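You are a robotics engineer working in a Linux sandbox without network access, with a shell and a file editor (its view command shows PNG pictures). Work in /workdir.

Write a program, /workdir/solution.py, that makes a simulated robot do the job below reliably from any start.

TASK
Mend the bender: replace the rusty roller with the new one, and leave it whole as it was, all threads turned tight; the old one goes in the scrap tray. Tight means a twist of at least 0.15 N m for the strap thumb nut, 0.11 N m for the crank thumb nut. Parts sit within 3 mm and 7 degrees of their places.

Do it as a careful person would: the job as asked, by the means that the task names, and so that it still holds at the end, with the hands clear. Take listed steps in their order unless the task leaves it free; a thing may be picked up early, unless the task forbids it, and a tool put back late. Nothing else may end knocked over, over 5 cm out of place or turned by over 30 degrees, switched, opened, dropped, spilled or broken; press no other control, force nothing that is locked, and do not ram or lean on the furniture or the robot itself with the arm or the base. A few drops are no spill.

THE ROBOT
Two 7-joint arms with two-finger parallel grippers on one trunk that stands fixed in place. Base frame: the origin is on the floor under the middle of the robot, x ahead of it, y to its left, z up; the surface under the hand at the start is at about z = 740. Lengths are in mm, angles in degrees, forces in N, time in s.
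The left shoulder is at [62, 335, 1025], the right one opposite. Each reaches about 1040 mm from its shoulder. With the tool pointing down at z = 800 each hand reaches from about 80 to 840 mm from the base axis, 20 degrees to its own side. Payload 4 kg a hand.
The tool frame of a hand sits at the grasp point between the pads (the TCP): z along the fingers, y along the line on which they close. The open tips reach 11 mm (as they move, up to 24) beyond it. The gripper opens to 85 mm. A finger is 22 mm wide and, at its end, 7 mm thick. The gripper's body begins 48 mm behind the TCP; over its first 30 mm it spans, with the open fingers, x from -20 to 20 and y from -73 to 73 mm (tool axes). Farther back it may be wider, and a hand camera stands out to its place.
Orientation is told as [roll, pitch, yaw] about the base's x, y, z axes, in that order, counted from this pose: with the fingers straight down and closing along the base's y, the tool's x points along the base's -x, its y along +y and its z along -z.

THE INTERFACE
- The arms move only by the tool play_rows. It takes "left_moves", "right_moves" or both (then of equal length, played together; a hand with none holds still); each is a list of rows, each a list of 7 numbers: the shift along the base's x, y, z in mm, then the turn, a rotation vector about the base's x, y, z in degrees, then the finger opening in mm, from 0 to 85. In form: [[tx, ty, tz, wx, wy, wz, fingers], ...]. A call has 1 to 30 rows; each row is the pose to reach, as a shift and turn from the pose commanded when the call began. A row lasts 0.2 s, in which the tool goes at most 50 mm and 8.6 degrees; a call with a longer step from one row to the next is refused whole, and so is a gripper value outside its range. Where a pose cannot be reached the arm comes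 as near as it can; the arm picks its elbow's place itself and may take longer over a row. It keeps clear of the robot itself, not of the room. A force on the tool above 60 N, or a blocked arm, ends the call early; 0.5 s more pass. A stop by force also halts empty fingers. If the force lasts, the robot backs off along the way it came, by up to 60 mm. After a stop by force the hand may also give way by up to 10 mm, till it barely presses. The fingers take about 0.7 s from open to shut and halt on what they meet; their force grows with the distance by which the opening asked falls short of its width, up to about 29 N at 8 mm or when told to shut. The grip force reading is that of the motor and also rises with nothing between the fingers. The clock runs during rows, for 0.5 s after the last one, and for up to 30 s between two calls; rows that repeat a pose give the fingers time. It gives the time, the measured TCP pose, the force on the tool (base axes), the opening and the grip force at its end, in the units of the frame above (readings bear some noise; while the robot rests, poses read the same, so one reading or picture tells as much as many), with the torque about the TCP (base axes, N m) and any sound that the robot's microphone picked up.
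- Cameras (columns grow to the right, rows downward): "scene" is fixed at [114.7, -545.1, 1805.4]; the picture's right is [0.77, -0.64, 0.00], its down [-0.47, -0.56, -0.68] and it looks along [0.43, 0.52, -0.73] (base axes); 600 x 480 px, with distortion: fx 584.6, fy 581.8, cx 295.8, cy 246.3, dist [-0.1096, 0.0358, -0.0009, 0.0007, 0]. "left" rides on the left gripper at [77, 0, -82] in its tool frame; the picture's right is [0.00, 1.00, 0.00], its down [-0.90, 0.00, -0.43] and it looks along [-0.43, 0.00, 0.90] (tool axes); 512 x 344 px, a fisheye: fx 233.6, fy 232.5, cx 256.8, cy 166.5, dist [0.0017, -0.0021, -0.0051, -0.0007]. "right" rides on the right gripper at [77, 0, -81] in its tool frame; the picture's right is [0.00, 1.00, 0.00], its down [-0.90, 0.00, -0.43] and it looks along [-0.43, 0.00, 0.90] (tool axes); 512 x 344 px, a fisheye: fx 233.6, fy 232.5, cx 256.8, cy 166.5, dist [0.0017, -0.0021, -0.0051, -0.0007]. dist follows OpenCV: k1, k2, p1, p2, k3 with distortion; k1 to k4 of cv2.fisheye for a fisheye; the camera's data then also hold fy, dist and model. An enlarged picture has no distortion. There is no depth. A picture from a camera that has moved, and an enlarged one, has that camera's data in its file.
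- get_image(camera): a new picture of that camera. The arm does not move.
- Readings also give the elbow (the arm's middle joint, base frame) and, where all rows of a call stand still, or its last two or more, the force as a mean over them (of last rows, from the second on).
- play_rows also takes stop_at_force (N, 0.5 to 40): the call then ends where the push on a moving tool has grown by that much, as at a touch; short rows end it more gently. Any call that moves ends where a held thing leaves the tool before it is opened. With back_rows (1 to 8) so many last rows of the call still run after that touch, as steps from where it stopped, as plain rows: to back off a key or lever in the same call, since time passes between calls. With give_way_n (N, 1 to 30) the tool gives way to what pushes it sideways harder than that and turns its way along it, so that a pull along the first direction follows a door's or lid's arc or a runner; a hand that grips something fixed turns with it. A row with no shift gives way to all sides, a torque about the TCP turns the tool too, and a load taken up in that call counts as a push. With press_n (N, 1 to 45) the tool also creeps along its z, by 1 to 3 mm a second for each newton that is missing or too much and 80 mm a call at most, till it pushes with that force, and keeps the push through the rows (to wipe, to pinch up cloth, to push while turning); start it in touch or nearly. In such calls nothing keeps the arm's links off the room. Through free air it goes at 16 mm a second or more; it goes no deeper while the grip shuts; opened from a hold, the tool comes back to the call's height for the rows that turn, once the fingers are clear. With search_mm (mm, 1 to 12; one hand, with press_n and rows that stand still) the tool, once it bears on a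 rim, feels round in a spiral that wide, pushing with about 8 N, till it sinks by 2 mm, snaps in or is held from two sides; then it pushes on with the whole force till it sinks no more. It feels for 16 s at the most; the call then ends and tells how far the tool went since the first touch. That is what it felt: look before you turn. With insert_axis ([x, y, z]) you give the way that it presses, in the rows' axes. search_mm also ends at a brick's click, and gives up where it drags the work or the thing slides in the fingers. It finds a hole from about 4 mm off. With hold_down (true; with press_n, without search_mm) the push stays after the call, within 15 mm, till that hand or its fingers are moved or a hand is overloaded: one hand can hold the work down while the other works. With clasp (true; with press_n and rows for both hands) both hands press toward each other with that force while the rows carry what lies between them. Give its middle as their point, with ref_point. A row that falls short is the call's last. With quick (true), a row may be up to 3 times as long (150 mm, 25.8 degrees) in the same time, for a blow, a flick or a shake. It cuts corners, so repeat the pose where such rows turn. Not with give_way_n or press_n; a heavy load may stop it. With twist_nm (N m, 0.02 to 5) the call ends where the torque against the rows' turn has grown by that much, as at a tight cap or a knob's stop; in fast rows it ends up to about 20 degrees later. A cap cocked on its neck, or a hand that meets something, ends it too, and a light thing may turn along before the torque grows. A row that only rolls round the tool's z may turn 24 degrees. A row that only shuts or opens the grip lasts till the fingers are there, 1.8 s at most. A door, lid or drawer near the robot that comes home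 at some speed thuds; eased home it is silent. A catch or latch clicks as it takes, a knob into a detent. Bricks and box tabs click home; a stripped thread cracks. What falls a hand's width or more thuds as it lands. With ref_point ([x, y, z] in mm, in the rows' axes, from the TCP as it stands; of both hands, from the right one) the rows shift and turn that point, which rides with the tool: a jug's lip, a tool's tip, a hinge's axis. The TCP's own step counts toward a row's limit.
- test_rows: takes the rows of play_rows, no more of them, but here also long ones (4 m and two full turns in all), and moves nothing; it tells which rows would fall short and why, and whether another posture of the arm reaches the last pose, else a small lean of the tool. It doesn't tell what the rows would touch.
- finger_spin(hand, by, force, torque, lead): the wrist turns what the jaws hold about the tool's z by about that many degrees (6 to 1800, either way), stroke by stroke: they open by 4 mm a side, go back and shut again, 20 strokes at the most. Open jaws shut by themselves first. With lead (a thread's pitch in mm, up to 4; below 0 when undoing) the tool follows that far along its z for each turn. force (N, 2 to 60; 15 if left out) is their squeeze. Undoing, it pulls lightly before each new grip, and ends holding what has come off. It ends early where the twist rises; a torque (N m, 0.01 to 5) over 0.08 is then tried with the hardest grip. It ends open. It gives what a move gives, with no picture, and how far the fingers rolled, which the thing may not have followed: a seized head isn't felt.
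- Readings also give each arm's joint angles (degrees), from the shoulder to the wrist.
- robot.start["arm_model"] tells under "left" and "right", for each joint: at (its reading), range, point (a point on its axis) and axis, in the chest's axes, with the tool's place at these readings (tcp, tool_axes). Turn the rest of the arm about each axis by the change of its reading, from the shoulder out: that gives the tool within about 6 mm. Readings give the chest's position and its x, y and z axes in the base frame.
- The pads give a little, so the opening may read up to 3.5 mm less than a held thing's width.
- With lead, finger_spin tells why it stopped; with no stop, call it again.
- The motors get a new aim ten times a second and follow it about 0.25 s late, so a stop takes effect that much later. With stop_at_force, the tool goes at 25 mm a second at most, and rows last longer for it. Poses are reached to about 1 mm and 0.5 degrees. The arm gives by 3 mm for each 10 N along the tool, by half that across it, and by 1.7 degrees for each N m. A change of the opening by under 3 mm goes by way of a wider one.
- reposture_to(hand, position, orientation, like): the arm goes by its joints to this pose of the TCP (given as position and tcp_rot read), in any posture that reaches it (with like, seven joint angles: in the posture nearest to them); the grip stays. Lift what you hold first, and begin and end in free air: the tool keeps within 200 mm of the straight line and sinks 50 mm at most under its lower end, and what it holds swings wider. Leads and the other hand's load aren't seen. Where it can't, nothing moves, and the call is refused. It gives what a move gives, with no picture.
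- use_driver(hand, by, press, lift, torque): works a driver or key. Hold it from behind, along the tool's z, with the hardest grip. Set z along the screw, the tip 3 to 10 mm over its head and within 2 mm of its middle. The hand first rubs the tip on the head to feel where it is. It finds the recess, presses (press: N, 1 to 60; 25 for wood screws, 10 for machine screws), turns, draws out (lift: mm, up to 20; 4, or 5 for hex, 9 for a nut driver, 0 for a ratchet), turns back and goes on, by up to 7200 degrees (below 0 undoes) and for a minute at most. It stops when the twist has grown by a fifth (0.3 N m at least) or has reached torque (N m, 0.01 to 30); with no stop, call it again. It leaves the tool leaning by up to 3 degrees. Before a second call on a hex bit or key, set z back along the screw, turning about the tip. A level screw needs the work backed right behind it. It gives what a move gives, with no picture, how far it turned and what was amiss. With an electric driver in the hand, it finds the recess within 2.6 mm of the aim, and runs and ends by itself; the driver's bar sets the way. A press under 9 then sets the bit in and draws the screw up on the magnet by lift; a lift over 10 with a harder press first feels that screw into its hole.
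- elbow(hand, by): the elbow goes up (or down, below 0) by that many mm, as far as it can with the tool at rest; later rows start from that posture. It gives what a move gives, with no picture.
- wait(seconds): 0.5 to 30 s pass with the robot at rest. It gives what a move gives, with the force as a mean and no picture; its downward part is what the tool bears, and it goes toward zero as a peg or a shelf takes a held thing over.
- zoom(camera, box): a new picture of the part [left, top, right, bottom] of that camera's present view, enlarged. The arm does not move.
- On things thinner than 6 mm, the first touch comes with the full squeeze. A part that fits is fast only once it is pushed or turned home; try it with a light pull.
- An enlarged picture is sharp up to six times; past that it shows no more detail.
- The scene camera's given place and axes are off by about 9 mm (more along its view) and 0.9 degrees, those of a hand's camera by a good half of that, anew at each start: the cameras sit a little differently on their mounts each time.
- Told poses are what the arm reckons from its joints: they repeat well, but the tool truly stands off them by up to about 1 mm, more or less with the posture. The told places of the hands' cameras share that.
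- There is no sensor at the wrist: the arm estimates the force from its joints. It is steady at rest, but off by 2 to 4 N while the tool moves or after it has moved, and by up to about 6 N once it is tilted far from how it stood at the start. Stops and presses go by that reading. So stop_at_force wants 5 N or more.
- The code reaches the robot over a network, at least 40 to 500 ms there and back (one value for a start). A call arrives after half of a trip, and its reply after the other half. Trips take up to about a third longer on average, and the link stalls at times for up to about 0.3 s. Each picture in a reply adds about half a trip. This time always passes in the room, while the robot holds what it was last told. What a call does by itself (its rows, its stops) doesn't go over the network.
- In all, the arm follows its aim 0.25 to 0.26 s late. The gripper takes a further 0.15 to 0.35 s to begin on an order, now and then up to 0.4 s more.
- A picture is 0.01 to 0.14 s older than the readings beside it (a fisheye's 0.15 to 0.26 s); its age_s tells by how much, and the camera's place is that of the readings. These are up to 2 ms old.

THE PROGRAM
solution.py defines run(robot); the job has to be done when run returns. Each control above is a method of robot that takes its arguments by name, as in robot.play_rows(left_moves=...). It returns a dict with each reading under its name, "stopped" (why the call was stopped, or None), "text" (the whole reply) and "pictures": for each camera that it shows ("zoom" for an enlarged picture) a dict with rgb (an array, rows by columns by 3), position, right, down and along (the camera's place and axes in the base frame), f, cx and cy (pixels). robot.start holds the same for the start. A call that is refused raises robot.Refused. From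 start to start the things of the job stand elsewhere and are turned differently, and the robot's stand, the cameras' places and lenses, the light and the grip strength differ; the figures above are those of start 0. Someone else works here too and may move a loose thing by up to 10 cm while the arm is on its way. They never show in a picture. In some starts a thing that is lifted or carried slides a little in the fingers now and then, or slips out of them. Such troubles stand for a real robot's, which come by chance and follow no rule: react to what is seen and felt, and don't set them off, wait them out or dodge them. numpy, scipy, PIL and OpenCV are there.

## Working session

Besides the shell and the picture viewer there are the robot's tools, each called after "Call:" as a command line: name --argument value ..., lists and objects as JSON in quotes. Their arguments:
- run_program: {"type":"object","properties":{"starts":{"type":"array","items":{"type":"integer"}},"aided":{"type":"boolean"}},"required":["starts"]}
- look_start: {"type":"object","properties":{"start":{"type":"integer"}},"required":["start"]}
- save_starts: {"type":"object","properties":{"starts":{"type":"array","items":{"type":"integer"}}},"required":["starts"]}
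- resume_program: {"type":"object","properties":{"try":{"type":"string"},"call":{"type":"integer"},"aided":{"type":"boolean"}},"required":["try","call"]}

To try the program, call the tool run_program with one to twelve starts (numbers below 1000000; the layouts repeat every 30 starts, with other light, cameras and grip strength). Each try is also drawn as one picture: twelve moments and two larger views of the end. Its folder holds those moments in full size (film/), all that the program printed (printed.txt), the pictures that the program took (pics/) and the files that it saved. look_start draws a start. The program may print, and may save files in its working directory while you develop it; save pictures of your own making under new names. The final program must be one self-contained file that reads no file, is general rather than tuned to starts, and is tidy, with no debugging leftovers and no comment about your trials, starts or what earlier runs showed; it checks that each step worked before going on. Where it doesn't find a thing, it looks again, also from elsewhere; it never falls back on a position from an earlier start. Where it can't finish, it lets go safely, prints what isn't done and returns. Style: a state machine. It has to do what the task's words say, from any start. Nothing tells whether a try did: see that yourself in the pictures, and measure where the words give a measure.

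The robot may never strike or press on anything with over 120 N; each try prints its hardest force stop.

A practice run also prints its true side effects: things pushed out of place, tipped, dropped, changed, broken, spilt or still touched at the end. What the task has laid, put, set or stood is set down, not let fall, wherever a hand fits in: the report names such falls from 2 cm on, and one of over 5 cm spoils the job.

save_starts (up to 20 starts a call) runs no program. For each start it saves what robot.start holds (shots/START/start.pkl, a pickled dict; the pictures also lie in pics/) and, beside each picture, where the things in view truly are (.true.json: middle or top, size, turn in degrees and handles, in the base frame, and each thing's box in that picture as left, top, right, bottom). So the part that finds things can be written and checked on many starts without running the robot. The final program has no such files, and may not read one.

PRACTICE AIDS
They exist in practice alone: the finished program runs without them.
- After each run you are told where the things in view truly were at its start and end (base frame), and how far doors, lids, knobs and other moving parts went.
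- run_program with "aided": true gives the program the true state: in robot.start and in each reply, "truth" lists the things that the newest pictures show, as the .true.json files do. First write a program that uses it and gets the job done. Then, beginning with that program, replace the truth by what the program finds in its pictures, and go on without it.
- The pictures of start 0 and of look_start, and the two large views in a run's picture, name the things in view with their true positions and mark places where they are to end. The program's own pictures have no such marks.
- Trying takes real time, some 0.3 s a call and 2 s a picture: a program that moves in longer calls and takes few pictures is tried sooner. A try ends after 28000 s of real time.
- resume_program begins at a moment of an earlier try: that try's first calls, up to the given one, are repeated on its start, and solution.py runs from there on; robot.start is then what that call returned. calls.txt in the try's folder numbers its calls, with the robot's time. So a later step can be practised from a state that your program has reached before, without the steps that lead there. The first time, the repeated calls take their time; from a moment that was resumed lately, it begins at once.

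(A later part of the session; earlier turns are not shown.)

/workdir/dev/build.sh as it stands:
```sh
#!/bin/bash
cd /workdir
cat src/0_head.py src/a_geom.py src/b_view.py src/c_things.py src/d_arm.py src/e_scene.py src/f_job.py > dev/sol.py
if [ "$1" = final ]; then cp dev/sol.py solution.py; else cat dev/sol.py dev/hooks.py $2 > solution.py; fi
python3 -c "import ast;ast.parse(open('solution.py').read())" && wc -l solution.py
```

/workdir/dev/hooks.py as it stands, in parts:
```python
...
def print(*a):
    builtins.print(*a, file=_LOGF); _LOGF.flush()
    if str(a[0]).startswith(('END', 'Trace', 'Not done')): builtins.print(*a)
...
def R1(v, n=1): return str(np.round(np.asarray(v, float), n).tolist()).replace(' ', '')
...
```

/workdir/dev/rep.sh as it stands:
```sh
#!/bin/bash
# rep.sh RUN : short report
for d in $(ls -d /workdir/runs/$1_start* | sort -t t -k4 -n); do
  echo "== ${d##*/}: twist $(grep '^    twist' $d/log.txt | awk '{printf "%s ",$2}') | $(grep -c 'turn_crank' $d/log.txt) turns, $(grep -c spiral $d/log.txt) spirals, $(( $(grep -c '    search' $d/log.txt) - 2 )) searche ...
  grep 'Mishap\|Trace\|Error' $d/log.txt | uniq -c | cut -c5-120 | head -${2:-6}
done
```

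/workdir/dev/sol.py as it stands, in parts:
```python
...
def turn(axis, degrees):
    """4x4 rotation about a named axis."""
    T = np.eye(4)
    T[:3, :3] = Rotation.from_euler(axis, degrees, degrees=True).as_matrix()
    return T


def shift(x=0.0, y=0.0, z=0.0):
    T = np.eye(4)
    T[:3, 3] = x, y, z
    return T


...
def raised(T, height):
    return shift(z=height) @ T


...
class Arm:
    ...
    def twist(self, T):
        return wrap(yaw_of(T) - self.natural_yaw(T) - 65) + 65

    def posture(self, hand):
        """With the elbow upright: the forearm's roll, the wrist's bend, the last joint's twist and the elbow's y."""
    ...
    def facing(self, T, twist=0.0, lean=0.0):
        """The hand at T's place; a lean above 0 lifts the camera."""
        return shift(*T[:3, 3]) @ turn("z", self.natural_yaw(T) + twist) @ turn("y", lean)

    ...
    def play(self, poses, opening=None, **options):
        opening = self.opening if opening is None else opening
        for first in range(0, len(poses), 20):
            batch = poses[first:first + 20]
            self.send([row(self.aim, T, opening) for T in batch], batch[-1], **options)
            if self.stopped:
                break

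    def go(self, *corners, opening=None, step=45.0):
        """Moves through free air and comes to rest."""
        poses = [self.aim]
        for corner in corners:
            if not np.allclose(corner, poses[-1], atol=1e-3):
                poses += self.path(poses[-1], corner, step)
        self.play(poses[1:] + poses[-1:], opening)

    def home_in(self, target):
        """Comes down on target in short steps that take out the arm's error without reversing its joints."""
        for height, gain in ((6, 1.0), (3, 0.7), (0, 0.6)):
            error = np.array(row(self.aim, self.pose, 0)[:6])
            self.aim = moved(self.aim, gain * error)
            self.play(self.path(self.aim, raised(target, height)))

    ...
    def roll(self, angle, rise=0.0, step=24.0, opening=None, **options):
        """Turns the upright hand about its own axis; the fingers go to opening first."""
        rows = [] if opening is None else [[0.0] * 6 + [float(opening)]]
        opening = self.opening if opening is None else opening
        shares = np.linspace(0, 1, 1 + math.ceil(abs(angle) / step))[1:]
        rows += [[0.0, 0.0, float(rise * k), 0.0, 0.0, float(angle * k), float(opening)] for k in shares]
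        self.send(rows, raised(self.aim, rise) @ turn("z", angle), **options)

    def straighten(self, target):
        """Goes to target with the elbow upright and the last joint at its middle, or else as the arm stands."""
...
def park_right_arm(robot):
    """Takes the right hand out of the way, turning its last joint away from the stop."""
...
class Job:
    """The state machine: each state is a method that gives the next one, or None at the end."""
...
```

Call:
run_program --starts '[54,55,56,57,58,59,60,61,62,63,64,65]'

```text
start 54: the program ran to its end; ended at 1167 s after 503 calls; force stops 0; side effects: none; picture: runs/029_start54/film.png
truly, at the start (base frame, mm): guide roller middle [614.0, 240.0, 780.0], turned -90.0 degrees; guide roller middle [614.0, 180.0, 780.0], turned -90.0 degrees; new roller middle [820.0, 198.0, 766.0], turned 112.0 degrees; top strap middle [646.0, 210.0, 798.0], turned -90.0 degrees; bender crank middle [616.0, 210.0, 843.0], turned 180.0 degrees; strap thumb nut middle [646.0, 268.0, 809.0], turned -90.0 degrees; strap thumb nut middle [646.0, 152.0, 809.0], turned -90.0 degrees; crank thumb nut middle [646.0, 210.0, 846.0], turned -90.0 degrees; rusty roller middle [646.0, 210.0, 798.0], turned -90.0 degrees; tray top [723.0, 37.0, 744.0], turned -58.0 degrees
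truly, at the end (base frame, mm): guide roller middle [614.0, 240.0, 780.0], turned -90.0 degrees; guide roller middle [614.0, 180.0, 780.0], turned -90.0 degrees; new roller middle [646.0, 210.0, 798.0], turned -50.0 degrees; top strap middle [646.0, 209.0, 798.0], turned -90.0 degrees; bender crank middle [617.0, 209.0, 844.0], turned -179.0 degrees; strap thumb nut middle [646.0, 268.0, 809.0], turned -74.0 degrees; strap thumb nut middle [646.0, 152.0, 809.0], turned -110.0 degrees; crank thumb nut middle [646.0, 210.0, 846.0], turned -34.0 degrees; rusty roller middle [712.0, 45.0, 770.0], turned -121.0 degrees; tray top [723.0, 37.0, 744.0], turned -58.0 degrees; scrap tray middle [723.0, 37.0, 755.0], turned -58.0 degrees; leaflet middle [969.0, 234.0, 873.0], turned -89.0 degrees
END t 1166.8 calls 503 mishaps 0 elbow (461.8, 'c369') cpu 38

start 55: the program ran to its end; ended at 1172 s after 528 calls; force stops 0; side effects: none; picture: runs/029_start55/film.png
truly, at the start (base frame, mm): guide roller middle [414.0, 190.0, 780.0], turned -90.0 degrees; guide roller middle [414.0, 130.0, 780.0], turned -90.0 degrees; new roller middle [578.0, 137.0, 766.0], turned -75.0 degrees; top strap middle [446.0, 160.0, 798.0], turned -90.0 degrees; bender crank middle [416.0, 160.0, 843.0], turned 180.0 degrees; strap thumb nut middle [446.0, 218.0, 809.0], turned -90.0 degrees; strap thumb nut middle [446.0, 102.0, 809.0], turned -90.0 degrees; crank thumb nut middle [446.0, 160.0, 846.0], turned -90.0 degrees; rusty roller middle [446.0, 160.0, 798.0], turned -90.0 degrees; tray top [471.0, -42.0, 744.0], turned -109.0 degrees; scrap tray middle [471.0, -42.0, 755.0], turned -109.0 degrees; ukulele neck block middle [588.0, -240.0, 766.0],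 turned -90.0 degrees; leaflet middle [764.0, 170.0, 873.0], turned -102.0 degrees; bridge plate middle [668.0, -240.0, 751.0], turned -90.0 degrees; bridge plate rest middle [668.0, -240.0, 744.0], turned -90.0 degrees
truly, at the end (base frame, mm): guide roller middle [414.0, 190.0, 780.0], turned -90.0 degrees; guide roller middle [414.0, 130.0, 780.0], turned -90.0 degrees; new roller middle [446.0, 160.0, 798.0], turned -159.0 degrees; top strap middle [446.0, 160.0, 798.0], turned -90.0 degrees; bender crank middle [417.0, 160.0, 844.0], turned 180.0 degrees; strap thumb nut middle [446.0, 218.0, 809.0], turned -49.0 degrees; strap thumb nut middle [446.0, 102.0, 809.0], turned -27.0 degrees; crank thumb nut middle [446.0, 160.0, 846.0], turned 0.0 degrees; rusty roller middle [471.0, -43.0, 770.0], turned -111.0 degrees; tray top [471.0, -42.0, 744.0], turned -109.0 degrees; scrap tray middle [471.0, -42.0, 755.0], turned -109.0 degrees; ukulele neck block middle [588.0, -240.0, 766.0], turned -90.0 degrees; leaflet middle [764.0, 170.0, 873.0], turned -102.0 degrees
END t 1172.1 calls 528 mishaps 0 elbow (482.0, 'c365') cpu 37

start 56: the program ran to its end; ended at 1150 s after 536 calls; force stops 0; side effects: none; picture: runs/029_start56/film.png
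truly, at the start (base frame, mm): guide roller middle [513.0, 140.0, 780.0], turned -90.0 degrees; guide roller middle [513.0, 80.0, 780.0], turned -90.0 degrees; new roller middle [446.0, -101.0, 766.0], turned -116.0 degrees; top strap middle [546.0, 110.0, 798.0], turned -90.0 degrees; bender crank middle [516.0, 110.0, 843.0], turned 180.0 degrees; strap thumb nut middle [546.0, 168.0, 809.0], turned -90.0 degrees; strap thumb nut middle [546.0, 52.0, 809.0], turned -90.0 degrees; crank thumb nut middle [546.0, 110.0, 846.0], turned -90.0 degrees; rusty roller middle [546.0, 110.0, 798.0], turned -90.0 degrees; tray top [726.0, -66.0, 744.0], turned -100.0 degrees; leaflet middle [785.0, 228.0, 873.0], turned -89.0 degrees; ukulele neck block middle [688.0, -290.0, 766.0], turned -90.0 degrees; scrap tray middle [726.0, -66.0, 755.0], turned -100.0 degrees
truly, at the end (base frame, mm): guide roller middle [513.0, 140.0, 780.0], turned -90.0 degrees; guide roller middle [513.0, 80.0, 780.0], turned -90.0 degrees; new roller middle [546.0, 110.0, 798.0], turned -94.0 degrees; top strap middle [546.0, 110.0, 798.0], turned -90.0 degrees; bender crank middle [516.0, 110.0, 844.0], turned -179.0 degrees; strap thumb nut middle [546.0, 168.0, 809.0], turned 58.0 degrees; strap thumb nut middle [546.0, 52.0, 809.0], turned -48.0 degrees; crank thumb nut middle [546.0, 110.0, 846.0], turned -30.0 degrees; rusty roller middle [713.0, -60.0, 770.0], turned -99.0 degrees; tray top [726.0, -66.0, 744.0], turned -100.0 degrees; leaflet middle [785.0, 228.0, 873.0], turned -89.0 degrees; scrap tray middle [726.0, -66.0, 755.0], turned -100.0 degrees
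END t 1149.8 calls 536 mishaps 0 elbow (425.1, 'c124') cpu 42

start 57: the program ran to its end; ended at 1103 s after 508 calls; force stops 0; side effects: none; picture: runs/029_start57/film.png
truly, at the start (base frame, mm): guide roller middle [514.0, 140.0, 780.0], turned -90.0 degrees; guide roller middle [514.0, 80.0, 780.0], turned -90.0 degrees; new roller middle [479.0, -48.0, 766.0], turned 12.0 degrees; top strap middle [546.0, 110.0, 798.0], turned -90.0 degrees; bender crank middle [516.0, 110.0, 843.0], turned 180.0 degrees; strap thumb nut middle [546.0, 168.0, 809.0], turned -90.0 degrees; strap thumb nut middle [546.0, 52.0, 809.0], turned -90.0 degrees; crank thumb nut middle [546.0, 110.0, 846.0], turned -90.0 degrees; rusty roller middle [546.0, 110.0, 798.0], turned -90.0 degrees; tray top [613.0, -94.0, 744.0], turned -96.0 degrees; scrap tray middle [613.0, -94.0, 755.0], turned -96.0 degrees; ukulele neck block middle [688.0, -290.0, 766.0], turned -90.0 degrees
truly, at the end (base frame, mm): guide roller middle [514.0, 140.0, 780.0], turned -90.0 degrees; guide roller middle [514.0, 80.0, 780.0], turned -90.0 degrees; new roller middle [546.0, 110.0, 798.0], turned 44.0 degrees; top strap middle [546.0, 110.0, 798.0], turned -90.0 degrees; bender crank middle [517.0, 109.0, 844.0], turned -179.0 degrees; strap thumb nut middle [546.0, 168.0, 809.0], turned -74.0 degrees; strap thumb nut middle [546.0, 52.0, 809.0], turned -51.0 degrees; crank thumb nut middle [546.0, 110.0, 846.0], turned -55.0 degrees; rusty roller middle [615.0, -95.0, 770.0], turned -134.0 degrees; tray top [613.0, -94.0, 744.0], turned -96.0 degrees; scrap tray middle [613.0, -94.0, 755.0], turned -96.0 degrees
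END t 1102.4 calls 508 mishaps 0 elbow (428.9, 'c113') cpu 37

start 58: the program ran to its end; ended at 1099 s after 502 calls; force stops 0; side effects: none; picture: runs/029_start58/film.png
truly, at the start (base frame, mm): guide roller middle [514.0, 240.0, 780.0], turned -90.0 degrees; guide roller middle [514.0, 180.0, 780.0], turned -90.0 degrees; new roller middle [507.0, 5.0, 766.0], turned -51.0 degrees; top strap middle [546.0, 210.0, 798.0], turned -90.0 degrees; bender crank middle [516.0, 210.0, 843.0], turned 180.0 degrees; strap thumb nut middle [546.0, 268.0, 809.0], turned -90.0 degrees; strap thumb nut middle [546.0, 152.0, 809.0], turned -90.0 degrees; crank thumb nut middle [546.0, 210.0, 846.0], turned -90.0 degrees; rusty roller middle [546.0, 210.0, 798.0], turned -90.0 degrees; tray top [637.0, 4.0, 744.0], turned -101.0 degrees; scrap tray middle [637.0, 4.0, 755.0], turned -101.0 degrees
truly, at the end (base frame, mm): guide roller middle [514.0, 240.0, 780.0], turned -90.0 degrees; guide roller middle [514.0, 180.0, 780.0], turned -90.0 degrees; new roller middle [546.0, 210.0, 798.0], turned 9.0 degrees; top strap middle [546.0, 211.0, 798.0], turned -90.0 degrees; bender crank middle [516.0, 210.0, 844.0], turned 179.0 degrees; strap thumb nut middle [546.0, 268.0, 809.0], turned -74.0 degrees; strap thumb nut middle [546.0, 152.0, 809.0], turned 3.0 degrees; crank thumb nut middle [546.0, 210.0, 846.0], turned -13.0 degrees; rusty roller middle [637.0, 4.0, 770.0], turned -127.0 degrees; tray top [637.0, 4.0, 744.0], turned -101.0 degrees; scrap tray middle [637.0, 4.0, 755.0], turned -101.0 degrees
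END t 1098.4 calls 502 mishaps 1 elbow (503.0, 'c379') cpu 49

start 59: the program ran to its end; ended at 1171 s after 548 calls; force stops 0; side effects: none; picture: runs/029_start59/film.png
truly, at the start (base frame, mm): guide roller middle [463.0, 190.0, 780.0], turned -90.0 degrees; guide roller middle [463.0, 130.0, 780.0], turned -90.0 degrees; new roller middle [414.0, 346.0, 766.0], turned -158.0 degrees; top strap middle [496.0, 160.0, 798.0], turned -90.0 degrees; bender crank middle [466.0, 160.0, 843.0], turned 180.0 degrees; strap thumb nut middle [496.0, 218.0, 809.0], turned -90.0 degrees; strap thumb nut middle [496.0, 102.0, 809.0], turned -90.0 degrees; crank thumb nut middle [496.0, 160.0, 846.0], turned -90.0 degrees; rusty roller middle [496.0, 160.0, 798.0], turned -90.0 degrees; tray top [589.0, -82.0, 744.0], turned -123.0 degrees; scrap tray middle [589.0, -82.0, 755.0], turned -123.0 degrees; ukulele neck block middle [638.0, -240.0, 766.0], turned -90.0 degrees; bridge plate middle [718.0, -240.0, 751.0], turned -90.0 degrees
truly, at the end (base frame, mm): guide roller middle [463.0, 190.0, 780.0], turned -90.0 degrees; guide roller middle [463.0, 130.0, 780.0], turned -90.0 degrees; new roller middle [496.0, 160.0, 798.0], turned 180.0 degrees; top strap middle [496.0, 160.0, 798.0], turned -90.0 degrees; bender crank middle [466.0, 160.0, 844.0], turned 180.0 degrees; strap thumb nut middle [496.0, 218.0, 809.0], turned -36.0 degrees; strap thumb nut middle [496.0, 102.0, 809.0], turned -58.0 degrees; crank thumb nut middle [496.0, 160.0, 846.0], turned -60.0 degrees; rusty roller middle [589.0, -82.0, 770.0], turned -135.0 degrees; tray top [589.0, -82.0, 744.0], turned -123.0 degrees; scrap tray middle [589.0, -82.0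, 755.0], turned -123.0 degrees
END t 1171.4 calls 548 mishaps 1 elbow (476.1, 'c365') cpu 71

start 60: the program ran to its end; ended at 1230 s after 568 calls; force stops 0; side effects: none; picture: runs/029_start60/film.png
truly, at the start (base frame, mm): guide roller middle [563.0, 190.0, 780.0], turned -90.0 degrees; guide roller middle [563.0, 130.0, 780.0], turned -90.0 degrees; new roller middle [698.0, 292.0, 766.0], turned 3.0 degrees; top strap middle [596.0, 160.0, 798.0], turned -90.0 degrees; bender crank middle [566.0, 160.0, 843.0], turned 180.0 degrees; strap thumb nut middle [596.0, 218.0, 809.0], turned -90.0 degrees; strap thumb nut middle [596.0, 102.0, 809.0], turned -90.0 degrees; crank thumb nut middle [596.0, 160.0, 846.0], turned -90.0 degrees; rusty roller middle [596.0, 160.0, 798.0], turned -90.0 degrees; tray top [610.0, -60.0, 744.0], turned -123.0 degrees; scrap tray middle [610.0, -60.0, 755.0], turned -123.0 degrees; ukulele neck block middle [738.0, -240.0, 766.0], turned -90.0 degrees; leaflet middle [860.0, 287.0, 873.0], turned -95.0 degrees
truly, at the end (base frame, mm): guide roller middle [563.0, 190.0, 780.0], turned -90.0 degrees; guide roller middle [563.0, 130.0, 780.0], turned -90.0 degrees; new roller middle [596.0, 160.0, 798.0], turned -87.0 degrees; top strap middle [597.0, 159.0, 798.0], turned -90.0 degrees; bender crank middle [566.0, 159.0, 844.0], turned -179.0 degrees; strap thumb nut middle [596.0, 218.0, 809.0], turned -24.0 degrees; strap thumb nut middle [596.0, 102.0, 809.0], turned -58.0 degrees; crank thumb nut middle [596.0, 160.0, 846.0], turned -17.0 degrees; rusty roller middle [610.0, -61.0, 770.0], turned -102.0 degrees; tray top [610.0, -60.0, 744.0], turned -123.0 degrees; leaflet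 middle [860.0, 287.0, 873.0], turned -95.0 degrees; scrap tray middle [610.0, -60.0, 755.0], turned -123.0 degrees
END t 1229.7 calls 568 mishaps 2 elbow (451.0, 'c110') cpu 82

start 61: the program ran to its end; ended at 1223 s after 553 calls; force stops 0; side effects: none; picture: runs/029_start61/film.png
truly, at the start (base frame, mm): guide roller middle [514.0, 140.0, 780.0], turned -90.0 degrees; guide roller middle [514.0, 80.0, 780.0], turned -90.0 degrees; new roller middle [417.0, 27.0, 766.0], turned 1.0 degrees; top strap middle [546.0, 110.0, 798.0], turned -90.0 degrees; bender crank middle [516.0, 110.0, 843.0], turned 180.0 degrees; strap thumb nut middle [546.0, 168.0, 809.0], turned -90.0 degrees; strap thumb nut middle [546.0, 52.0, 809.0], turned -90.0 degrees; crank thumb nut middle [546.0, 110.0, 846.0], turned -90.0 degrees; rusty roller middle [546.0, 110.0, 798.0], turned -90.0 degrees; tray top [598.0, -91.0, 744.0], turned -71.0 degrees; scrap tray middle [598.0, -91.0, 755.0], turned -71.0 degrees; leaflet middle [859.0, 183.0, 873.0], turned -84.0 degrees; ukulele neck block middle [688.0, -290.0, 766.0], turned -90.0 degrees
truly, at the end (base frame, mm): guide roller middle [514.0, 140.0, 780.0], turned -90.0 degrees; guide roller middle [514.0, 80.0, 780.0], turned -90.0 degrees; new roller middle [546.0, 110.0, 798.0], turned -2.0 degrees; top strap middle [546.0, 111.0, 798.0], turned -90.0 degrees; bender crank middle [517.0, 109.0, 844.0], turned -179.0 degrees; strap thumb nut middle [546.0, 168.0, 809.0], turned -40.0 degrees; strap thumb nut middle [546.0, 52.0, 809.0], turned -37.0 degrees; crank thumb nut middle [546.0, 110.0, 846.0], turned -36.0 degrees; rusty roller middle [599.0, -91.0, 770.0], turned -106.0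 degrees; tray top [598.0, -91.0, 744.0], turned -71.0 degrees; scrap tray middle [598.0, -91.0, 755.0], turned -71.0 degrees; leaflet middle [859.0, 183.0, 873.0], turned -84.0 degrees
END t 1222.3 calls 553 mishaps 1 elbow (446.0, 'c363') cpu 48

start 62: the program ran to its end; ended at 1122 s after 514 calls; force stops 0; side effects: none; picture: runs/029_start62/film.png
truly, at the start (base frame, mm): guide roller middle [564.0, 140.0, 780.0], turned -90.0 degrees; guide roller middle [564.0, 80.0, 780.0], turned -90.0 degrees; new roller middle [721.0, 333.0, 766.0], turned -163.0 degrees; top strap middle [596.0, 110.0, 798.0], turned -90.0 degrees; bender crank middle [566.0, 110.0, 843.0], turned 180.0 degrees; strap thumb nut middle [596.0, 168.0, 809.0], turned -90.0 degrees; strap thumb nut middle [596.0, 52.0, 809.0], turned -90.0 degrees; crank thumb nut middle [596.0, 110.0, 846.0], turned -90.0 degrees; rusty roller middle [596.0, 110.0, 798.0], turned -90.0 degrees; tray top [633.0, -142.0, 744.0], turned -79.0 degrees; scrap tray middle [633.0, -142.0, 755.0], turned -79.0 degrees
truly, at the end (base frame, mm): guide roller middle [564.0, 140.0, 780.0], turned -90.0 degrees; guide roller middle [564.0, 80.0, 780.0], turned -90.0 degrees; new roller middle [596.0, 110.0, 798.0], turned 174.0 degrees; top strap middle [597.0, 110.0, 798.0], turned -90.0 degrees; bender crank middle [567.0, 110.0, 844.0], turned -180.0 degrees; strap thumb nut middle [596.0, 168.0, 809.0], turned -55.0 degrees; strap thumb nut middle [596.0, 52.0, 809.0], turned -14.0 degrees; crank thumb nut middle [596.0, 110.0, 846.0], turned -14.0 degrees; rusty roller middle [633.0, -141.0, 770.0], turned -154.0 degrees; tray top [634.0, -142.0, 744.0], turned -79.0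 degrees; leaflet middle [891.0, 80.0, 873.0], turned -86.0 degrees; scrap tray middle [634.0, -142.0, 755.0], turned -79.0 degrees
END t 1121.4 calls 514 mishaps 1 elbow (404.1, 'c388') cpu 38

start 63: the program ran to its end; ended at 1341 s after 534 calls; force stops 0; side effects: none; picture: runs/029_start63/film.png
truly, at the start (base frame, mm): guide roller middle [514.0, 190.0, 780.0], turned -90.0 degrees; guide roller middle [514.0, 130.0, 780.0], turned -90.0 degrees; new roller middle [408.0, 132.0, 766.0], turned 27.0 degrees; top strap middle [546.0, 160.0, 798.0], turned -90.0 degrees; bender crank middle [516.0, 160.0, 843.0], turned 180.0 degrees; strap thumb nut middle [546.0, 218.0, 809.0], turned -90.0 degrees; strap thumb nut middle [546.0, 102.0, 809.0], turned -90.0 degrees; crank thumb nut middle [546.0, 160.0, 846.0], turned -90.0 degrees; rusty roller middle [546.0, 160.0, 798.0], turned -90.0 degrees; tray top [643.0, -79.0, 744.0], turned -93.0 degrees; scrap tray middle [643.0, -79.0, 755.0], turned -93.0 degrees; ukulele neck block middle [688.0, -240.0, 766.0], turned -90.0 degrees
truly, at the end (base frame, mm): guide roller middle [514.0, 190.0, 780.0], turned -90.0 degrees; guide roller middle [514.0, 130.0, 780.0], turned -90.0 degrees; new roller middle [546.0, 160.0, 798.0], turned 49.0 degrees; top strap middle [547.0, 160.0, 798.0], turned -90.0 degrees; bender crank middle [517.0, 160.0, 844.0], turned 180.0 degrees; strap thumb nut middle [546.0, 218.0, 809.0], turned -45.0 degrees; strap thumb nut middle [546.0, 102.0, 809.0], turned -115.0 degrees; crank thumb nut middle [546.0, 160.0, 846.0], turned -18.0 degrees; rusty roller middle [643.0, -79.0, 770.0], turned -133.0 degrees; tray top [643.0, -79.0, 744.0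], turned -93.0 degrees; scrap tray middle [643.0, -79.0, 755.0], turned -93.0 degrees; leaflet middle [877.0, 233.0, 873.0], turned -73.0 degrees
END t 1340.1 calls 534 mishaps 0 elbow (486.1, 'c358') cpu 38

start 64: the program ran to its end; ended at 1124 s after 529 calls; force stops 0; side effects: none; picture: runs/029_start64/film.png
truly, at the start (base frame, mm): guide roller middle [513.0, 190.0, 780.0], turned -90.0 degrees; guide roller middle [513.0, 130.0, 780.0], turned -90.0 degrees; new roller middle [621.0, 337.0, 766.0], turned -89.0 degrees; top strap middle [546.0, 160.0, 798.0], turned -90.0 degrees; bender crank middle [516.0, 160.0, 843.0], turned 180.0 degrees; strap thumb nut middle [546.0, 218.0, 809.0], turned -90.0 degrees; strap thumb nut middle [546.0, 102.0, 809.0], turned -90.0 degrees; crank thumb nut middle [546.0, 160.0, 846.0], turned -90.0 degrees; rusty roller middle [546.0, 160.0, 798.0], turned -90.0 degrees; tray top [606.0, -75.0, 744.0], turned -74.0 degrees; scrap tray middle [606.0, -75.0, 755.0], turned -74.0 degrees
truly, at the end (base frame, mm): guide roller middle [513.0, 190.0, 780.0], turned -90.0 degrees; guide roller middle [513.0, 130.0, 780.0], turned -90.0 degrees; new roller middle [546.0, 160.0, 798.0], turned -176.0 degrees; top strap middle [546.0, 160.0, 798.0], turned -90.0 degrees; bender crank middle [517.0, 160.0, 844.0], turned -179.0 degrees; strap thumb nut middle [546.0, 218.0, 809.0], turned -35.0 degrees; strap thumb nut middle [546.0, 102.0, 809.0], turned -42.0 degrees; crank thumb nut middle [546.0, 160.0, 846.0], turned -107.0 degrees; rusty roller middle [606.0, -75.0, 770.0], turned -105.0 degrees; tray top [606.0, -75.0, 744.0], turned -74.0 degrees; leaflet middle [847.0, 141.0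, 873.0], turned -92.0 degrees; scrap tray middle [606.0, -75.0, 755.0], turned -74.0 degrees
END t 1123.8 calls 529 mishaps 0 elbow (484.0, 'c365') cpu 38

start 65: the program ran to its end; ended at 1315 s after 522 calls; force stops 0; side effects: none; picture: runs/029_start65/film.png
truly, at the start (base frame, mm): guide roller middle [463.0, 140.0, 780.0], turned -90.0 degrees; guide roller middle [463.0, 80.0, 780.0], turned -90.0 degrees; new roller middle [570.0, 209.0, 766.0], turned -7.0 degrees; top strap middle [496.0, 110.0, 798.0], turned -90.0 degrees; bender crank middle [466.0, 110.0, 843.0], turned 180.0 degrees; strap thumb nut middle [496.0, 168.0, 809.0], turned -90.0 degrees; strap thumb nut middle [496.0, 52.0, 809.0], turned -90.0 degrees; crank thumb nut middle [496.0, 110.0, 846.0], turned -90.0 degrees; rusty roller middle [496.0, 110.0, 798.0], turned -90.0 degrees; tray top [623.0, -56.0, 744.0], turned -115.0 degrees; scrap tray middle [623.0, -56.0, 755.0], turned -115.0 degrees; ukulele neck block middle [638.0, -290.0, 766.0], turned -90.0 degrees; bridge plate middle [718.0, -290.0, 751.0], turned -90.0 degrees; bridge plate rest middle [718.0, -290.0, 744.0], turned -90.0 degrees
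truly, at the end (base frame, mm): guide roller middle [463.0, 140.0, 780.0], turned -90.0 degrees; guide roller middle [463.0, 80.0, 780.0], turned -90.0 degrees; new roller middle [496.0, 110.0, 798.0], turned -80.0 degrees; top strap middle [496.0, 110.0, 798.0], turned -90.0 degrees; bender crank middle [466.0, 110.0, 844.0], turned 180.0 degrees; strap thumb nut middle [496.0, 168.0, 809.0], turned -39.0 degrees; strap thumb nut middle [496.0, 52.0, 809.0], turned -111.0 degrees; crank thumb nut middle [496.0, 110.0, 846.0], turned -13.0 degrees; rusty roller middle [623.0, -56.0, 770.0], turned -133.0 degrees; tray top [623.0, -56.0, 744.0], turned -115.0 degrees; scrap tray middle [623.0, -56.0, 755.0], turned -115.0 degrees; ukulele neck block middle [638.0, -290.0, 766.0], turned -90.0 degrees
END t 1314.2 calls 522 mishaps 0 elbow (440.0, 'c116') cpu 41
```

```bash
cd /workdir && dev/rep.sh 029 && cp -r src dev/src_v5
```

```text
== 029_start54: twist 0.38 0.41 0.60  | 0 turns, 0 spirals, 0 searches, slid 
== 029_start55: twist 0.46 0.43 0.74 0.88  | 1 turns, 0 spirals, 0 searches, slid 
== 029_start56: twist 0.41 0.46 0.44  | 0 turns, 0 spirals, 0 searches, slid 2.2/0° 
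== 029_start57: twist 0.49 0.50 0.84  | 0 turns, 0 spirals, 0 searches, slid 
== 029_start58: twist 0.44 0.48 0.40  | 0 turns, 0 spirals, 1 searches, slid 
  1 Mishap: the new roller is not where it was.
== 029_start59: twist 0.53 0.38 0.40  | 0 turns, 0 spirals, 3 searches, slid 
  1 Mishap: the arm was stopped (stopped in row 11 (left hand): the held thing left the tool; the commanded pose is 
== 029_start60: twist 0.49 0.47 0.57  | 0 turns, 0 spirals, 4 searches, slid 3.2/0° 
  1 Mishap: the arm was stopped (stopped in row 9 (left hand): the held thing left the tool; the commanded pose is n
  1 Mishap: the arm was stopped (stopped in row 12 (left hand): the held thing left the tool; the commanded pose is 
== 029_start61: twist 0.44 0.19 0.35 0.11 0.15 0.37  | 0 turns, 0 spirals, 1 searches, slid 13.4/-0° 
  1 Mishap: the crank thumb nut is not where it was.
== 029_start62: twist 0.43 0.41 0.65  | 0 turns, 0 spirals, 1 searches, slid 
  1 Mishap: the rusty roller slipped out of the fingers.
== 029_start63: twist 0.41 0.45 0.65 0.66  | 1 turns, 0 spirals, 0 searches, slid 
== 029_start64: twist 0.46 0.49 0.37 0.41  | 1 turns, 0 spirals, 0 searches, slid 
== 029_start65: twist 0.51 0.57 0.53  | 0 turns, 0 spirals, 0 searches, slid 
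```

View /workdir/runs/029_start60/film.png

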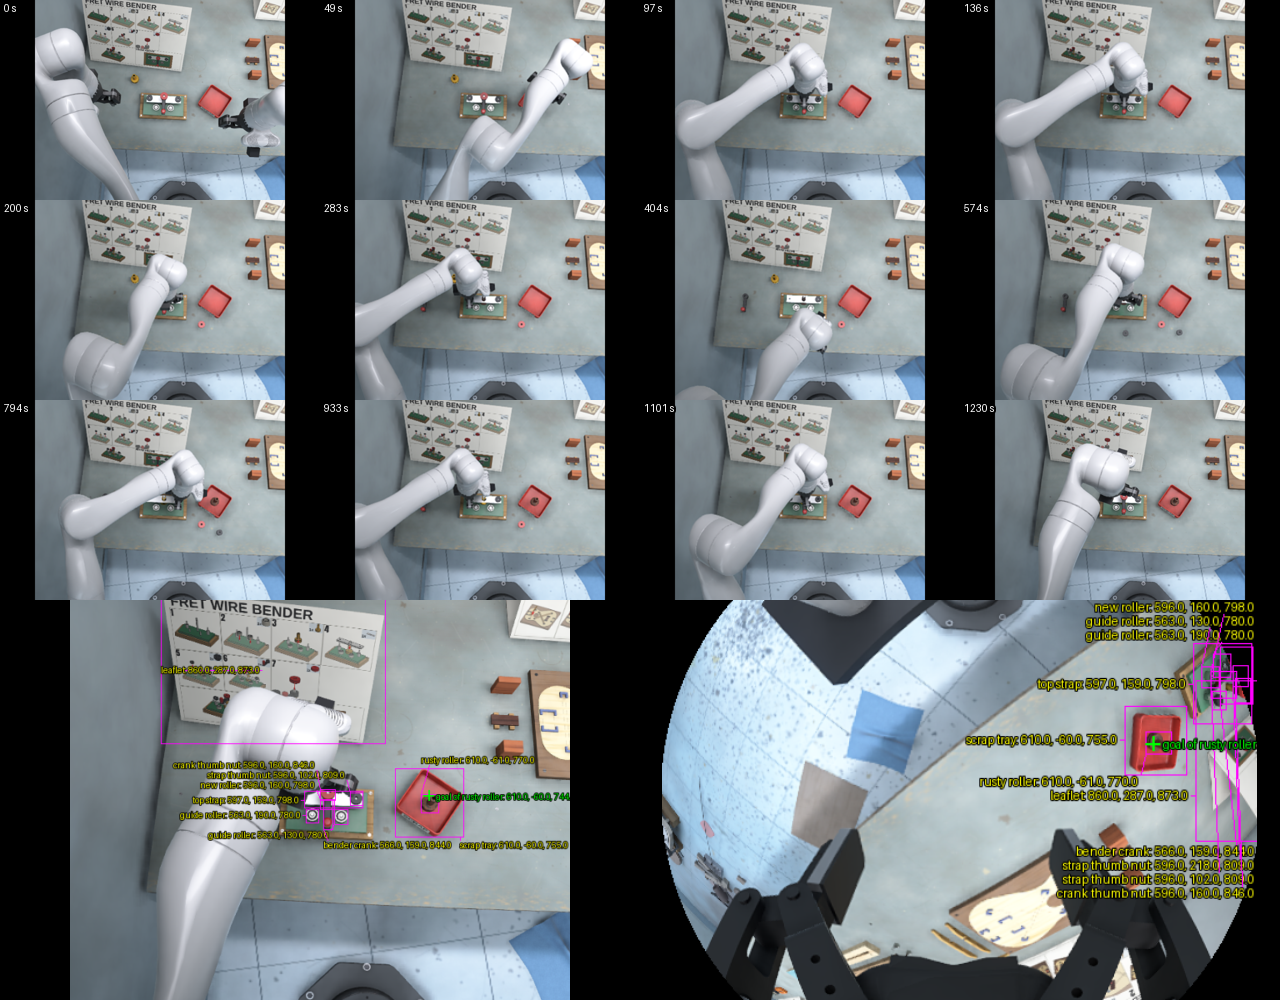

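```bash
cd /workdir && awk '/^[0-9]+s c[0-9]+ (take|put_on|tighten|start_thread|check_seat|check_crank|turn_crank|inspect|get_clear)/ || /twist|Mishap|hand#|push|pull|!|search/' runs/029_start61/log.txt | tail -60 | cut -c1-200; echo; grep -n -B6 -A14 'Mishap' runs/029_start62/log.txt | cut -c1-200
```

```text
    search new roller
    pull True rise/F 5.3 2.0
194s c73 take crank
    pull True rise/F 5.6 1.7
    pull True rise/F 6.4 0.9
446s c164 take top strap
478s c183 take rusty roller
514s c209 take new roller
528s c219 put_on new roller
    hand#31 new roller ok True slid [-0.3,0.2,-13.4,0.0,-0.5,0.0] yaw 155 
    push True off [0.9,-0.2,1.3] F [2.1, 0.2, 0.1]
541s c227 check_seat new roller
548s c234 take top strap
562s c244 put_on top strap
    hand#36 top strap ok True slid [0.2,0.4,0.0,0.0,0.0,-0.0] yaw -90 
    push True off [-0.0,0.8,0.2] F [1.3, -1.3, 0.9]
576s c252 check_seat top strap
586s c259 take right strap thumb nut
599s c269 put_on right strap thumb nut
    hand#41 right strap thumb nut ok True slid [0.8,0.1,0.0,-0.0,-0.0,-0.0] yaw -30 
    push True off [0.8,-0.2,-0.1] F [-0.7, -0.3, -0.3]
612s c277 start_thread right strap thumb nut
    pull False rise/F 0.0 -9.8
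622s c282 tighten right strap thumb nut
    twist 0.44 left 0.00
734s c319 check_seat right strap thumb nut
757s c330 take left strap thumb nut
771s c340 put_on left strap thumb nut
    hand#47 left strap thumb nut ok True slid [0.6,0.0,0.0,0.0,0.0,-0.0] yaw -19 
    push True off [0.6,-0.0,-0.8] F [1.6, -0.4, 1.3]
784s c348 start_thread left strap thumb nut
    pull False rise/F 0.1 -10.5
795s c353 tighten left strap thumb nut
      ! 363 play_rows the left upper arm leant on something, up to 37 N at [546.0, 168.4, 834.0]
      ! 364 play_rows the left upper arm leant on something, up to 38 N at [546.9, 168.0, 834.5]
    twist 0.19 left 0.00
    twist 0.35 left 0.00
930s c404 check_seat left strap thumb nut
952s c414 take crank
966s c424 put_on crank
    hand#53 crank ok True slid [-0.0,0.1,0.0,0.0,0.0,-0.2] yaw -175 
    push True off [0.2,-0.4,0.1] F [1.3, 1.8, 0.5]
978s c432 check_seat crank
985s c439 take crank thumb nut
Mishap: the crank thumb nut is not where it was.
992s c443 get_clear crank thumb nut
    search crank thumb nut
1014s c454 take crank thumb nut
1036s c464 put_on crank thumb nut
    hand#63 crank thumb nut ok True slid [-0.0,0.1,0.0,0.0,0.0,0.0] yaw -25 
    push True off [0.5,-0.2,0.0] F [1.2, 0.5, 1.4]
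1049s c472 start_thread crank thumb nut
    pull False rise/F 0.0 -6.9
1059s c477 tighten crank thumb nut
    twist 0.11 left 1.17
    twist 0.15 left 0.00
    twist 0.37 left 0.00
1186s c531 check_seat crank thumb nut
1210s c543 check_crank crank
1212s c545 inspect crank

40-477s c181 survey top strap
41-482s c185 take rusty roller
42-    see#22 rusty roller met 0.90 at [595.7,109.9,772.0] yaw -0.1 tilt 0 
43-    see#23 rusty roller met 0.92 at [595.8,110.2,772.0] yaw -0.1 tilt 0 
44-    grip lean 10 width 14.7 off [-0.3,-0.2,-0.1,0.1,0.3,-0.2] wj [-2.0,40.0,10.0,221.0] j [16.0,44.0,-11.0,87.0,14.0,41.0,-18.0] e 252.9
45-493s c194 lift rusty roller
46:Mishap: the rusty roller slipped out of the fingers.
47-496s c195 get_clear rusty roller
48-502s c198 survey rusty roller
49-    search rusty roller
50-    make#26 x2 rusty roller met 0.87 at [596.4,110.1,772.0] tilt 0 
51-513s c206 take rusty roller
52-    see#27 rusty roller met 0.87 at [596.4,110.2,772.0] yaw 0.0 tilt 0 
53-    see#28 rusty roller met 0.91 at [596.0,110.2,772.0] yaw 0.0 tilt 0 
54-    grip lean 10 width 15.6 off [0.0,-0.1,-0.6,0.2,-0.0,0.0] wj [-9.0,45.0,48.0,205.0] j [26.0,44.0,-0.0,85.0,10.0,44.0,-48.0] e 207.8
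55-526s c215 lift rusty roller
56-530s c216 scrap rusty roller
57-    see#29 scrap tray met 0.99 at [633.4,-141.9,740.0] yaw 11.2 tilt 0 
58-    see#30 scrap tray met 0.98 at [633.4,-141.8,740.0] yaw 11.1 tilt 0 
59-    down lean 10 rest 0 off [0.5,0.4,24.3,0.2,-0.1,-0.3] wj [-0.0,64.0,0.0,88.0] j [35.0,64.0,-15.0,36.0,15.0,70.0,-5.0] e 116.1
60-542s c224 check_scrap rusty roller
```

```bash
cd /workdir && grep -c 'leant' runs/0{22,27,28,29}_start*/log.txt | grep -v ':0'; grep -h '      !' runs/0{22,27,29}_start*/log.txt | sed 's/[-0-9.]\+/N/g' | cut -c1-150 | sort | uniq -c | sort -rn | head -20; ls runs/029_start61; sed -n '355,372p' runs/029_start61/calls.txt | cut -c1-250
```

```text
runs/027_start46/log.txt:1
runs/027_start49/log.txt:3
runs/027_start52/log.txt:3
runs/028_start0/log.txt:3
runs/029_start61/log.txt:2
      6       ! N play_rows the left upper arm leant on something, up to N N at [N, N, N]
      5       ! N play_rows stopped in row N (left hand): the held thing left the tool; the commanded pose is now the measured one at [N, N, N]
      3       ! N play_rows the left upper arm leant on something, up to N N; stopped in row N (left hand): the arm was blocked; the commanded pose is now the
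      1       ! N play_rows the left tool went since the first touch: [N, N, N]; stopped in row N (left hand): it sank and bears again, or is held from two si
      1       ! N play_rows heard: thud; stopped in row N (left hand): the held thing left the tool; the commanded pose is now the measured one at [N, N, N]
calls.txt
film
film.png
log.pkl
log.txt
pics
printed.txt
solution.py
355 800.7 s play_rows
356 803.8 s play_rows
357 804.7 s play_rows
358 805.5 s play_rows
359 806.4 s play_rows
360 807.9 s play_rows
361 809.3 s play_rows
362 810.9 s play_rows
363 816.8 s play_rows
364 822.1 s play_rows
365 827.2 s play_rows
366 832.8 s play_rows
367 838.5 s play_rows
368 843.6 s play_rows
369 848.1 s play_rows
370 853.5 s play_rows
371 858.5 s play_rows
372 863.7 s play_rows
```

View /workdir/runs/029_start61/film.png

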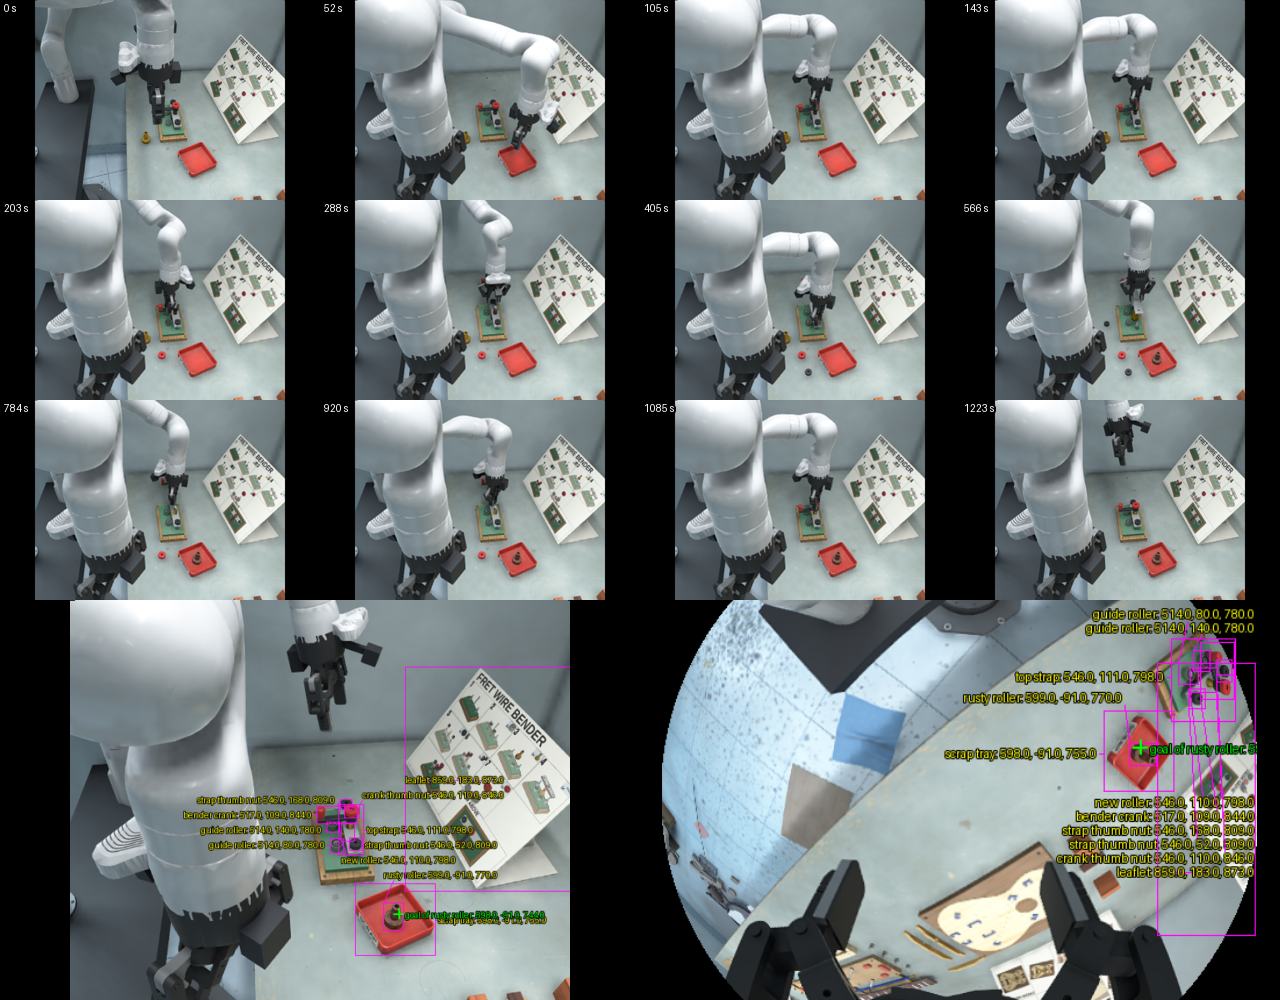

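```bash
cd /workdir && for f in runs/027_start46 runs/027_start49 runs/027_start52 runs/028_start0 runs/029_start61; do echo == $f; grep -m1 '    bender' $f/log.txt | cut -c1-60; awk '/^[0-9]+s c[0-9]+ /{s=$0} /leant/{print s; print $0}' $f/log.txt | cut -c1-260; tail -1 $f/log.txt; done; for f in runs/02[279]_start*; do echo $f $(grep -m1 '    bender' $f/log.txt | cut -c12-32) $(tail -1 $f/log.txt | sed 's/.*elbow//') $(grep -c leant $f/log.txt); done
```

```text
== runs/027_start46
    bender [545.9,109.9,740.0] 0.02 mount [-73.5,-7.8,74.6] 
748s c349 tighten left strap thumb nut
      ! 359 play_rows the left upper arm leant on something, up to 20 N; stopped in row 12 (left hand): the arm was blocked; the commanded pose is now the measured one at [545.9, 167.8, 833.6]
END t 1120.9 calls 543 mishaps 0 elbow (444.0, 'c359') cpu 44
== runs/027_start49
    bender [496.1,160.2,740.0] -0.18 mount [-75.4,0.3,86.0] 
834s c379 tighten left strap thumb nut
      ! 389 play_rows the left upper arm leant on something, up to 18 N; stopped in row 12 (left hand): the arm was blocked; the commanded pose is now the measured one at [496.0, 218.1, 833.9]
834s c379 tighten left strap thumb nut
      ! 391 play_rows the left upper arm leant on something, up to 16 N at [495.8, 214.8, 834.2]
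834s c379 tighten left strap thumb nut
      ! 392 play_rows the left upper arm leant on something, up to 18 N at [496.7, 217.8, 833.4]
END t 1162.6 calls 542 mishaps 2 elbow (492.0, 'c391') cpu 65
== runs/027_start52
    bender [496.2,159.4,740.0] 0.09 mount [-78.6,-5.5,76.2] 
818s c357 tighten left strap thumb nut
      ! 367 play_rows the left upper arm leant on something, up to 23 N; stopped in row 12 (left hand): the arm was blocked; the commanded pose is now the measured one at [496.0, 217.7, 833.5]
818s c357 tighten left strap thumb nut
      ! 369 play_rows the left upper arm leant on something, up to 9 N at [495.7, 216.7, 833.6]
818s c357 tighten left strap thumb nut
      ! 370 play_rows the left upper arm leant on something, up to 8 N at [496.8, 217.7, 833.4]
END t 1160.7 calls 522 mishaps 0 elbow (491.0, 'c367') cpu 42
== runs/028_start0
    bender [595.6,160.3,740.0] 0.15 mount [-72.2,0.8,77.7] e
1402s c577 take crank thumb nut
      ! 586 play_rows the left upper arm leant on something, up to 6 N at [664.0, 353.2, 768.1]
1402s c577 take crank thumb nut
      ! 587 play_rows the left upper arm leant on something, up to 9 N at [664.0, 352.8, 768.0]
1428s c587 lift crank thumb nut
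      ! 588 play_rows the left upper arm leant on something, up to 9 N at [663.3, 354.1, 817.2]
END t 2089.1 calls 830 mishaps 7 elbow (484.0, 'c587') cpu 246
== runs/029_start61
    bender [546.2,110.4,740.0] -0.09 mount [-75.1,7.7,86.1] 
795s c353 tighten left strap thumb nut
      ! 363 play_rows the left upper arm leant on something, up to 37 N at [546.0, 168.4, 834.0]
795s c353 tighten left strap thumb nut
      ! 364 play_rows the left upper arm leant on something, up to 38 N at [546.9, 168.0, 834.5]
END t 1222.3 calls 553 mishaps 1 elbow (446.0, 'c363') cpu 48
runs/022_start30 [595.8,159.9,740.0] 0 (450.0, 'c380') cpu 59 0
runs/022_start31 [546.0,109.5,740.0] - (432.1, 'c357') cpu 44 0
runs/022_start32 [596.5,110.7,740.0] 0 (411.1, 'c101') cpu 58 0
runs/022_start33 [546.4,160.0,740.0] 0 (467.0, 'c109') cpu 44 0
runs/022_start34 [545.2,159.6,740.0] 0 (467.1, 'c113') cpu 45 0
runs/022_start35 [495.8,109.7,740.0] 0 (438.1, 'c374') cpu 51 0
runs/022_start36 [596.2,109.7,740.0] 0 (426.0, 'c2') cpu 69 0
runs/022_start37 [596.2,159.8,740.0] - (457.0, 'c358') cpu 43 0
runs/022_start38 [646.0,209.8,740.0] - (461.0, 'c102') cpu 46 0
runs/022_start39 [445.3,159.9,740.0] 0 (482.8, 'c369') cpu 45 0
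runs/022_start40 [496.0,209.9,740.0] 0 (511.1, 'c361') cpu 45 0
runs/022_start41 [646.5,110.0,740.0] - (387.0, 'c116') cpu 44 0
runs/027_start42 [546.2,159.8,740.0] 0 (464.9, 'c108') cpu 53 0
runs/027_start43 [546.3,110.0,740.0] 0 (433.0, 'c380') cpu 50 0
runs/027_start44 [545.8,210.1,740.0] 0 (517.1, 'c2') cpu 46 0
runs/027_start45 [545.9,110.5,740.0] 0 (431.1, 'c110') cpu 42 0
runs/027_start46 [545.9,109.9,740.0] 0 (444.0, 'c359') cpu 44 1
runs/027_start47 [546.0,110.4,740.0] 0 (428.9, 'c361') cpu 42 0
runs/027_start48 [645.1,110.2,740.0] 0 (391.8, 'c360') cpu 40 0
runs/027_start49 [496.1,160.2,740.0] - (492.0, 'c391') cpu 65 3
runs/027_start50 [545.7,110.0,740.0] 0 (442.9, 'c380') cpu 56 0
runs/027_start51 [645.9,159.7,740.0] - (426.0, 'c358') cpu 52 0
runs/027_start52 [496.2,159.4,740.0] 0 (491.0, 'c367') cpu 42 3
runs/027_start53 [645.7,209.7,740.0] - (460.8, 'c362') cpu 47 0
runs/029_start54 [646.1,210.0,740.0] 0 (461.8, 'c369') cpu 38 0
runs/029_start55 [446.1,159.9,740.0] - (482.0, 'c365') cpu 37 0
runs/029_start56 [545.8,110.4,740.0] 0 (425.1, 'c124') cpu 42 0
runs/029_start57 [545.8,110.2,740.0] 0 (428.9, 'c113') cpu 37 0
runs/029_start58 [546.0,210.3,740.0] 0 (503.0, 'c379') cpu 49 0
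runs/029_start59 [496.0,160.0,740.0] - (476.1, 'c365') cpu 71 0
runs/029_start60 [596.8,160.0,740.0] 0 (451.0, 'c110') cpu 82 0
runs/029_start61 [546.2,110.4,740.0] - (446.0, 'c363') cpu 48 2
runs/029_start62 [596.1,110.0,740.0] - (404.1, 'c388') cpu 38 0
runs/029_start63 [546.2,159.9,740.0] - (486.1, 'c358') cpu 38 0
runs/029_start64 [545.9,160.2,740.0] 0 (484.0, 'c365') cpu 38 0
runs/029_start65 [496.1,110.8,740.0] 0 (440.0, 'c116') cpu 41 0
```

```bash
cd /workdir && cat > dev/x7.py <<'EOF'
def make_job(robot):
    job = Job(robot); arm = job.arm
    def tell(label):
        o = CUR['o']; print(f"{label:24s} twist {arm.twist(arm.pose):5.0f} elbow {o['left_elbow']} model {arm.posture(arm.pose)[3]:.0f} j {R1(o['left_joint angles'], 0)} t {CUR['t']:.1f}")
    def test():
        park_right_arm(robot)
        print(robot.start['arm_model']['left']['range'])
        place = shift(546, 168, 900)
        for low, high in ((-70, 180), (-40, 180), (-20, 190), (0, 190)):
            print('range', low, high)
            arm.go(raised(arm.aim, max(0, 1000 - arm.aim[2, 3])))
            arm.straighten(arm.facing(raised(place, 130), 0)); tell('straight')
            arm.go(arm.facing(place, high)); tell('at high')
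            for _ in range(3): arm.play([arm.aim] * 3)
            tell('waited')
            a = arm.aim
            arm.play([a @ turn('z', -(high - low - 10) * k) for k in np.linspace(0, 1, 31)[1:]]); tell('slow stroke')
            for _ in range(3): arm.play([arm.aim] * 3)
            tell('waited')
            arm.go(raised(arm.facing(place, high), 36)); tell('back, go')
            arm.home_in(arm.facing(place, high)); tell('homed')
            for _ in range(3):
                arm.roll(low - high, opening=0, twist_nm=0.35); tell('stroke')
                arm.roll(high - low, opening=35); tell('return')
            for _ in range(2):
                arm.roll(low - high, opening=35); tell('plain stroke')
                arm.roll(high - low, opening=0); tell('return')
    return job, test
EOF
dev/build.sh dev dev/x7.py
```

```text
1776 solution.py
```

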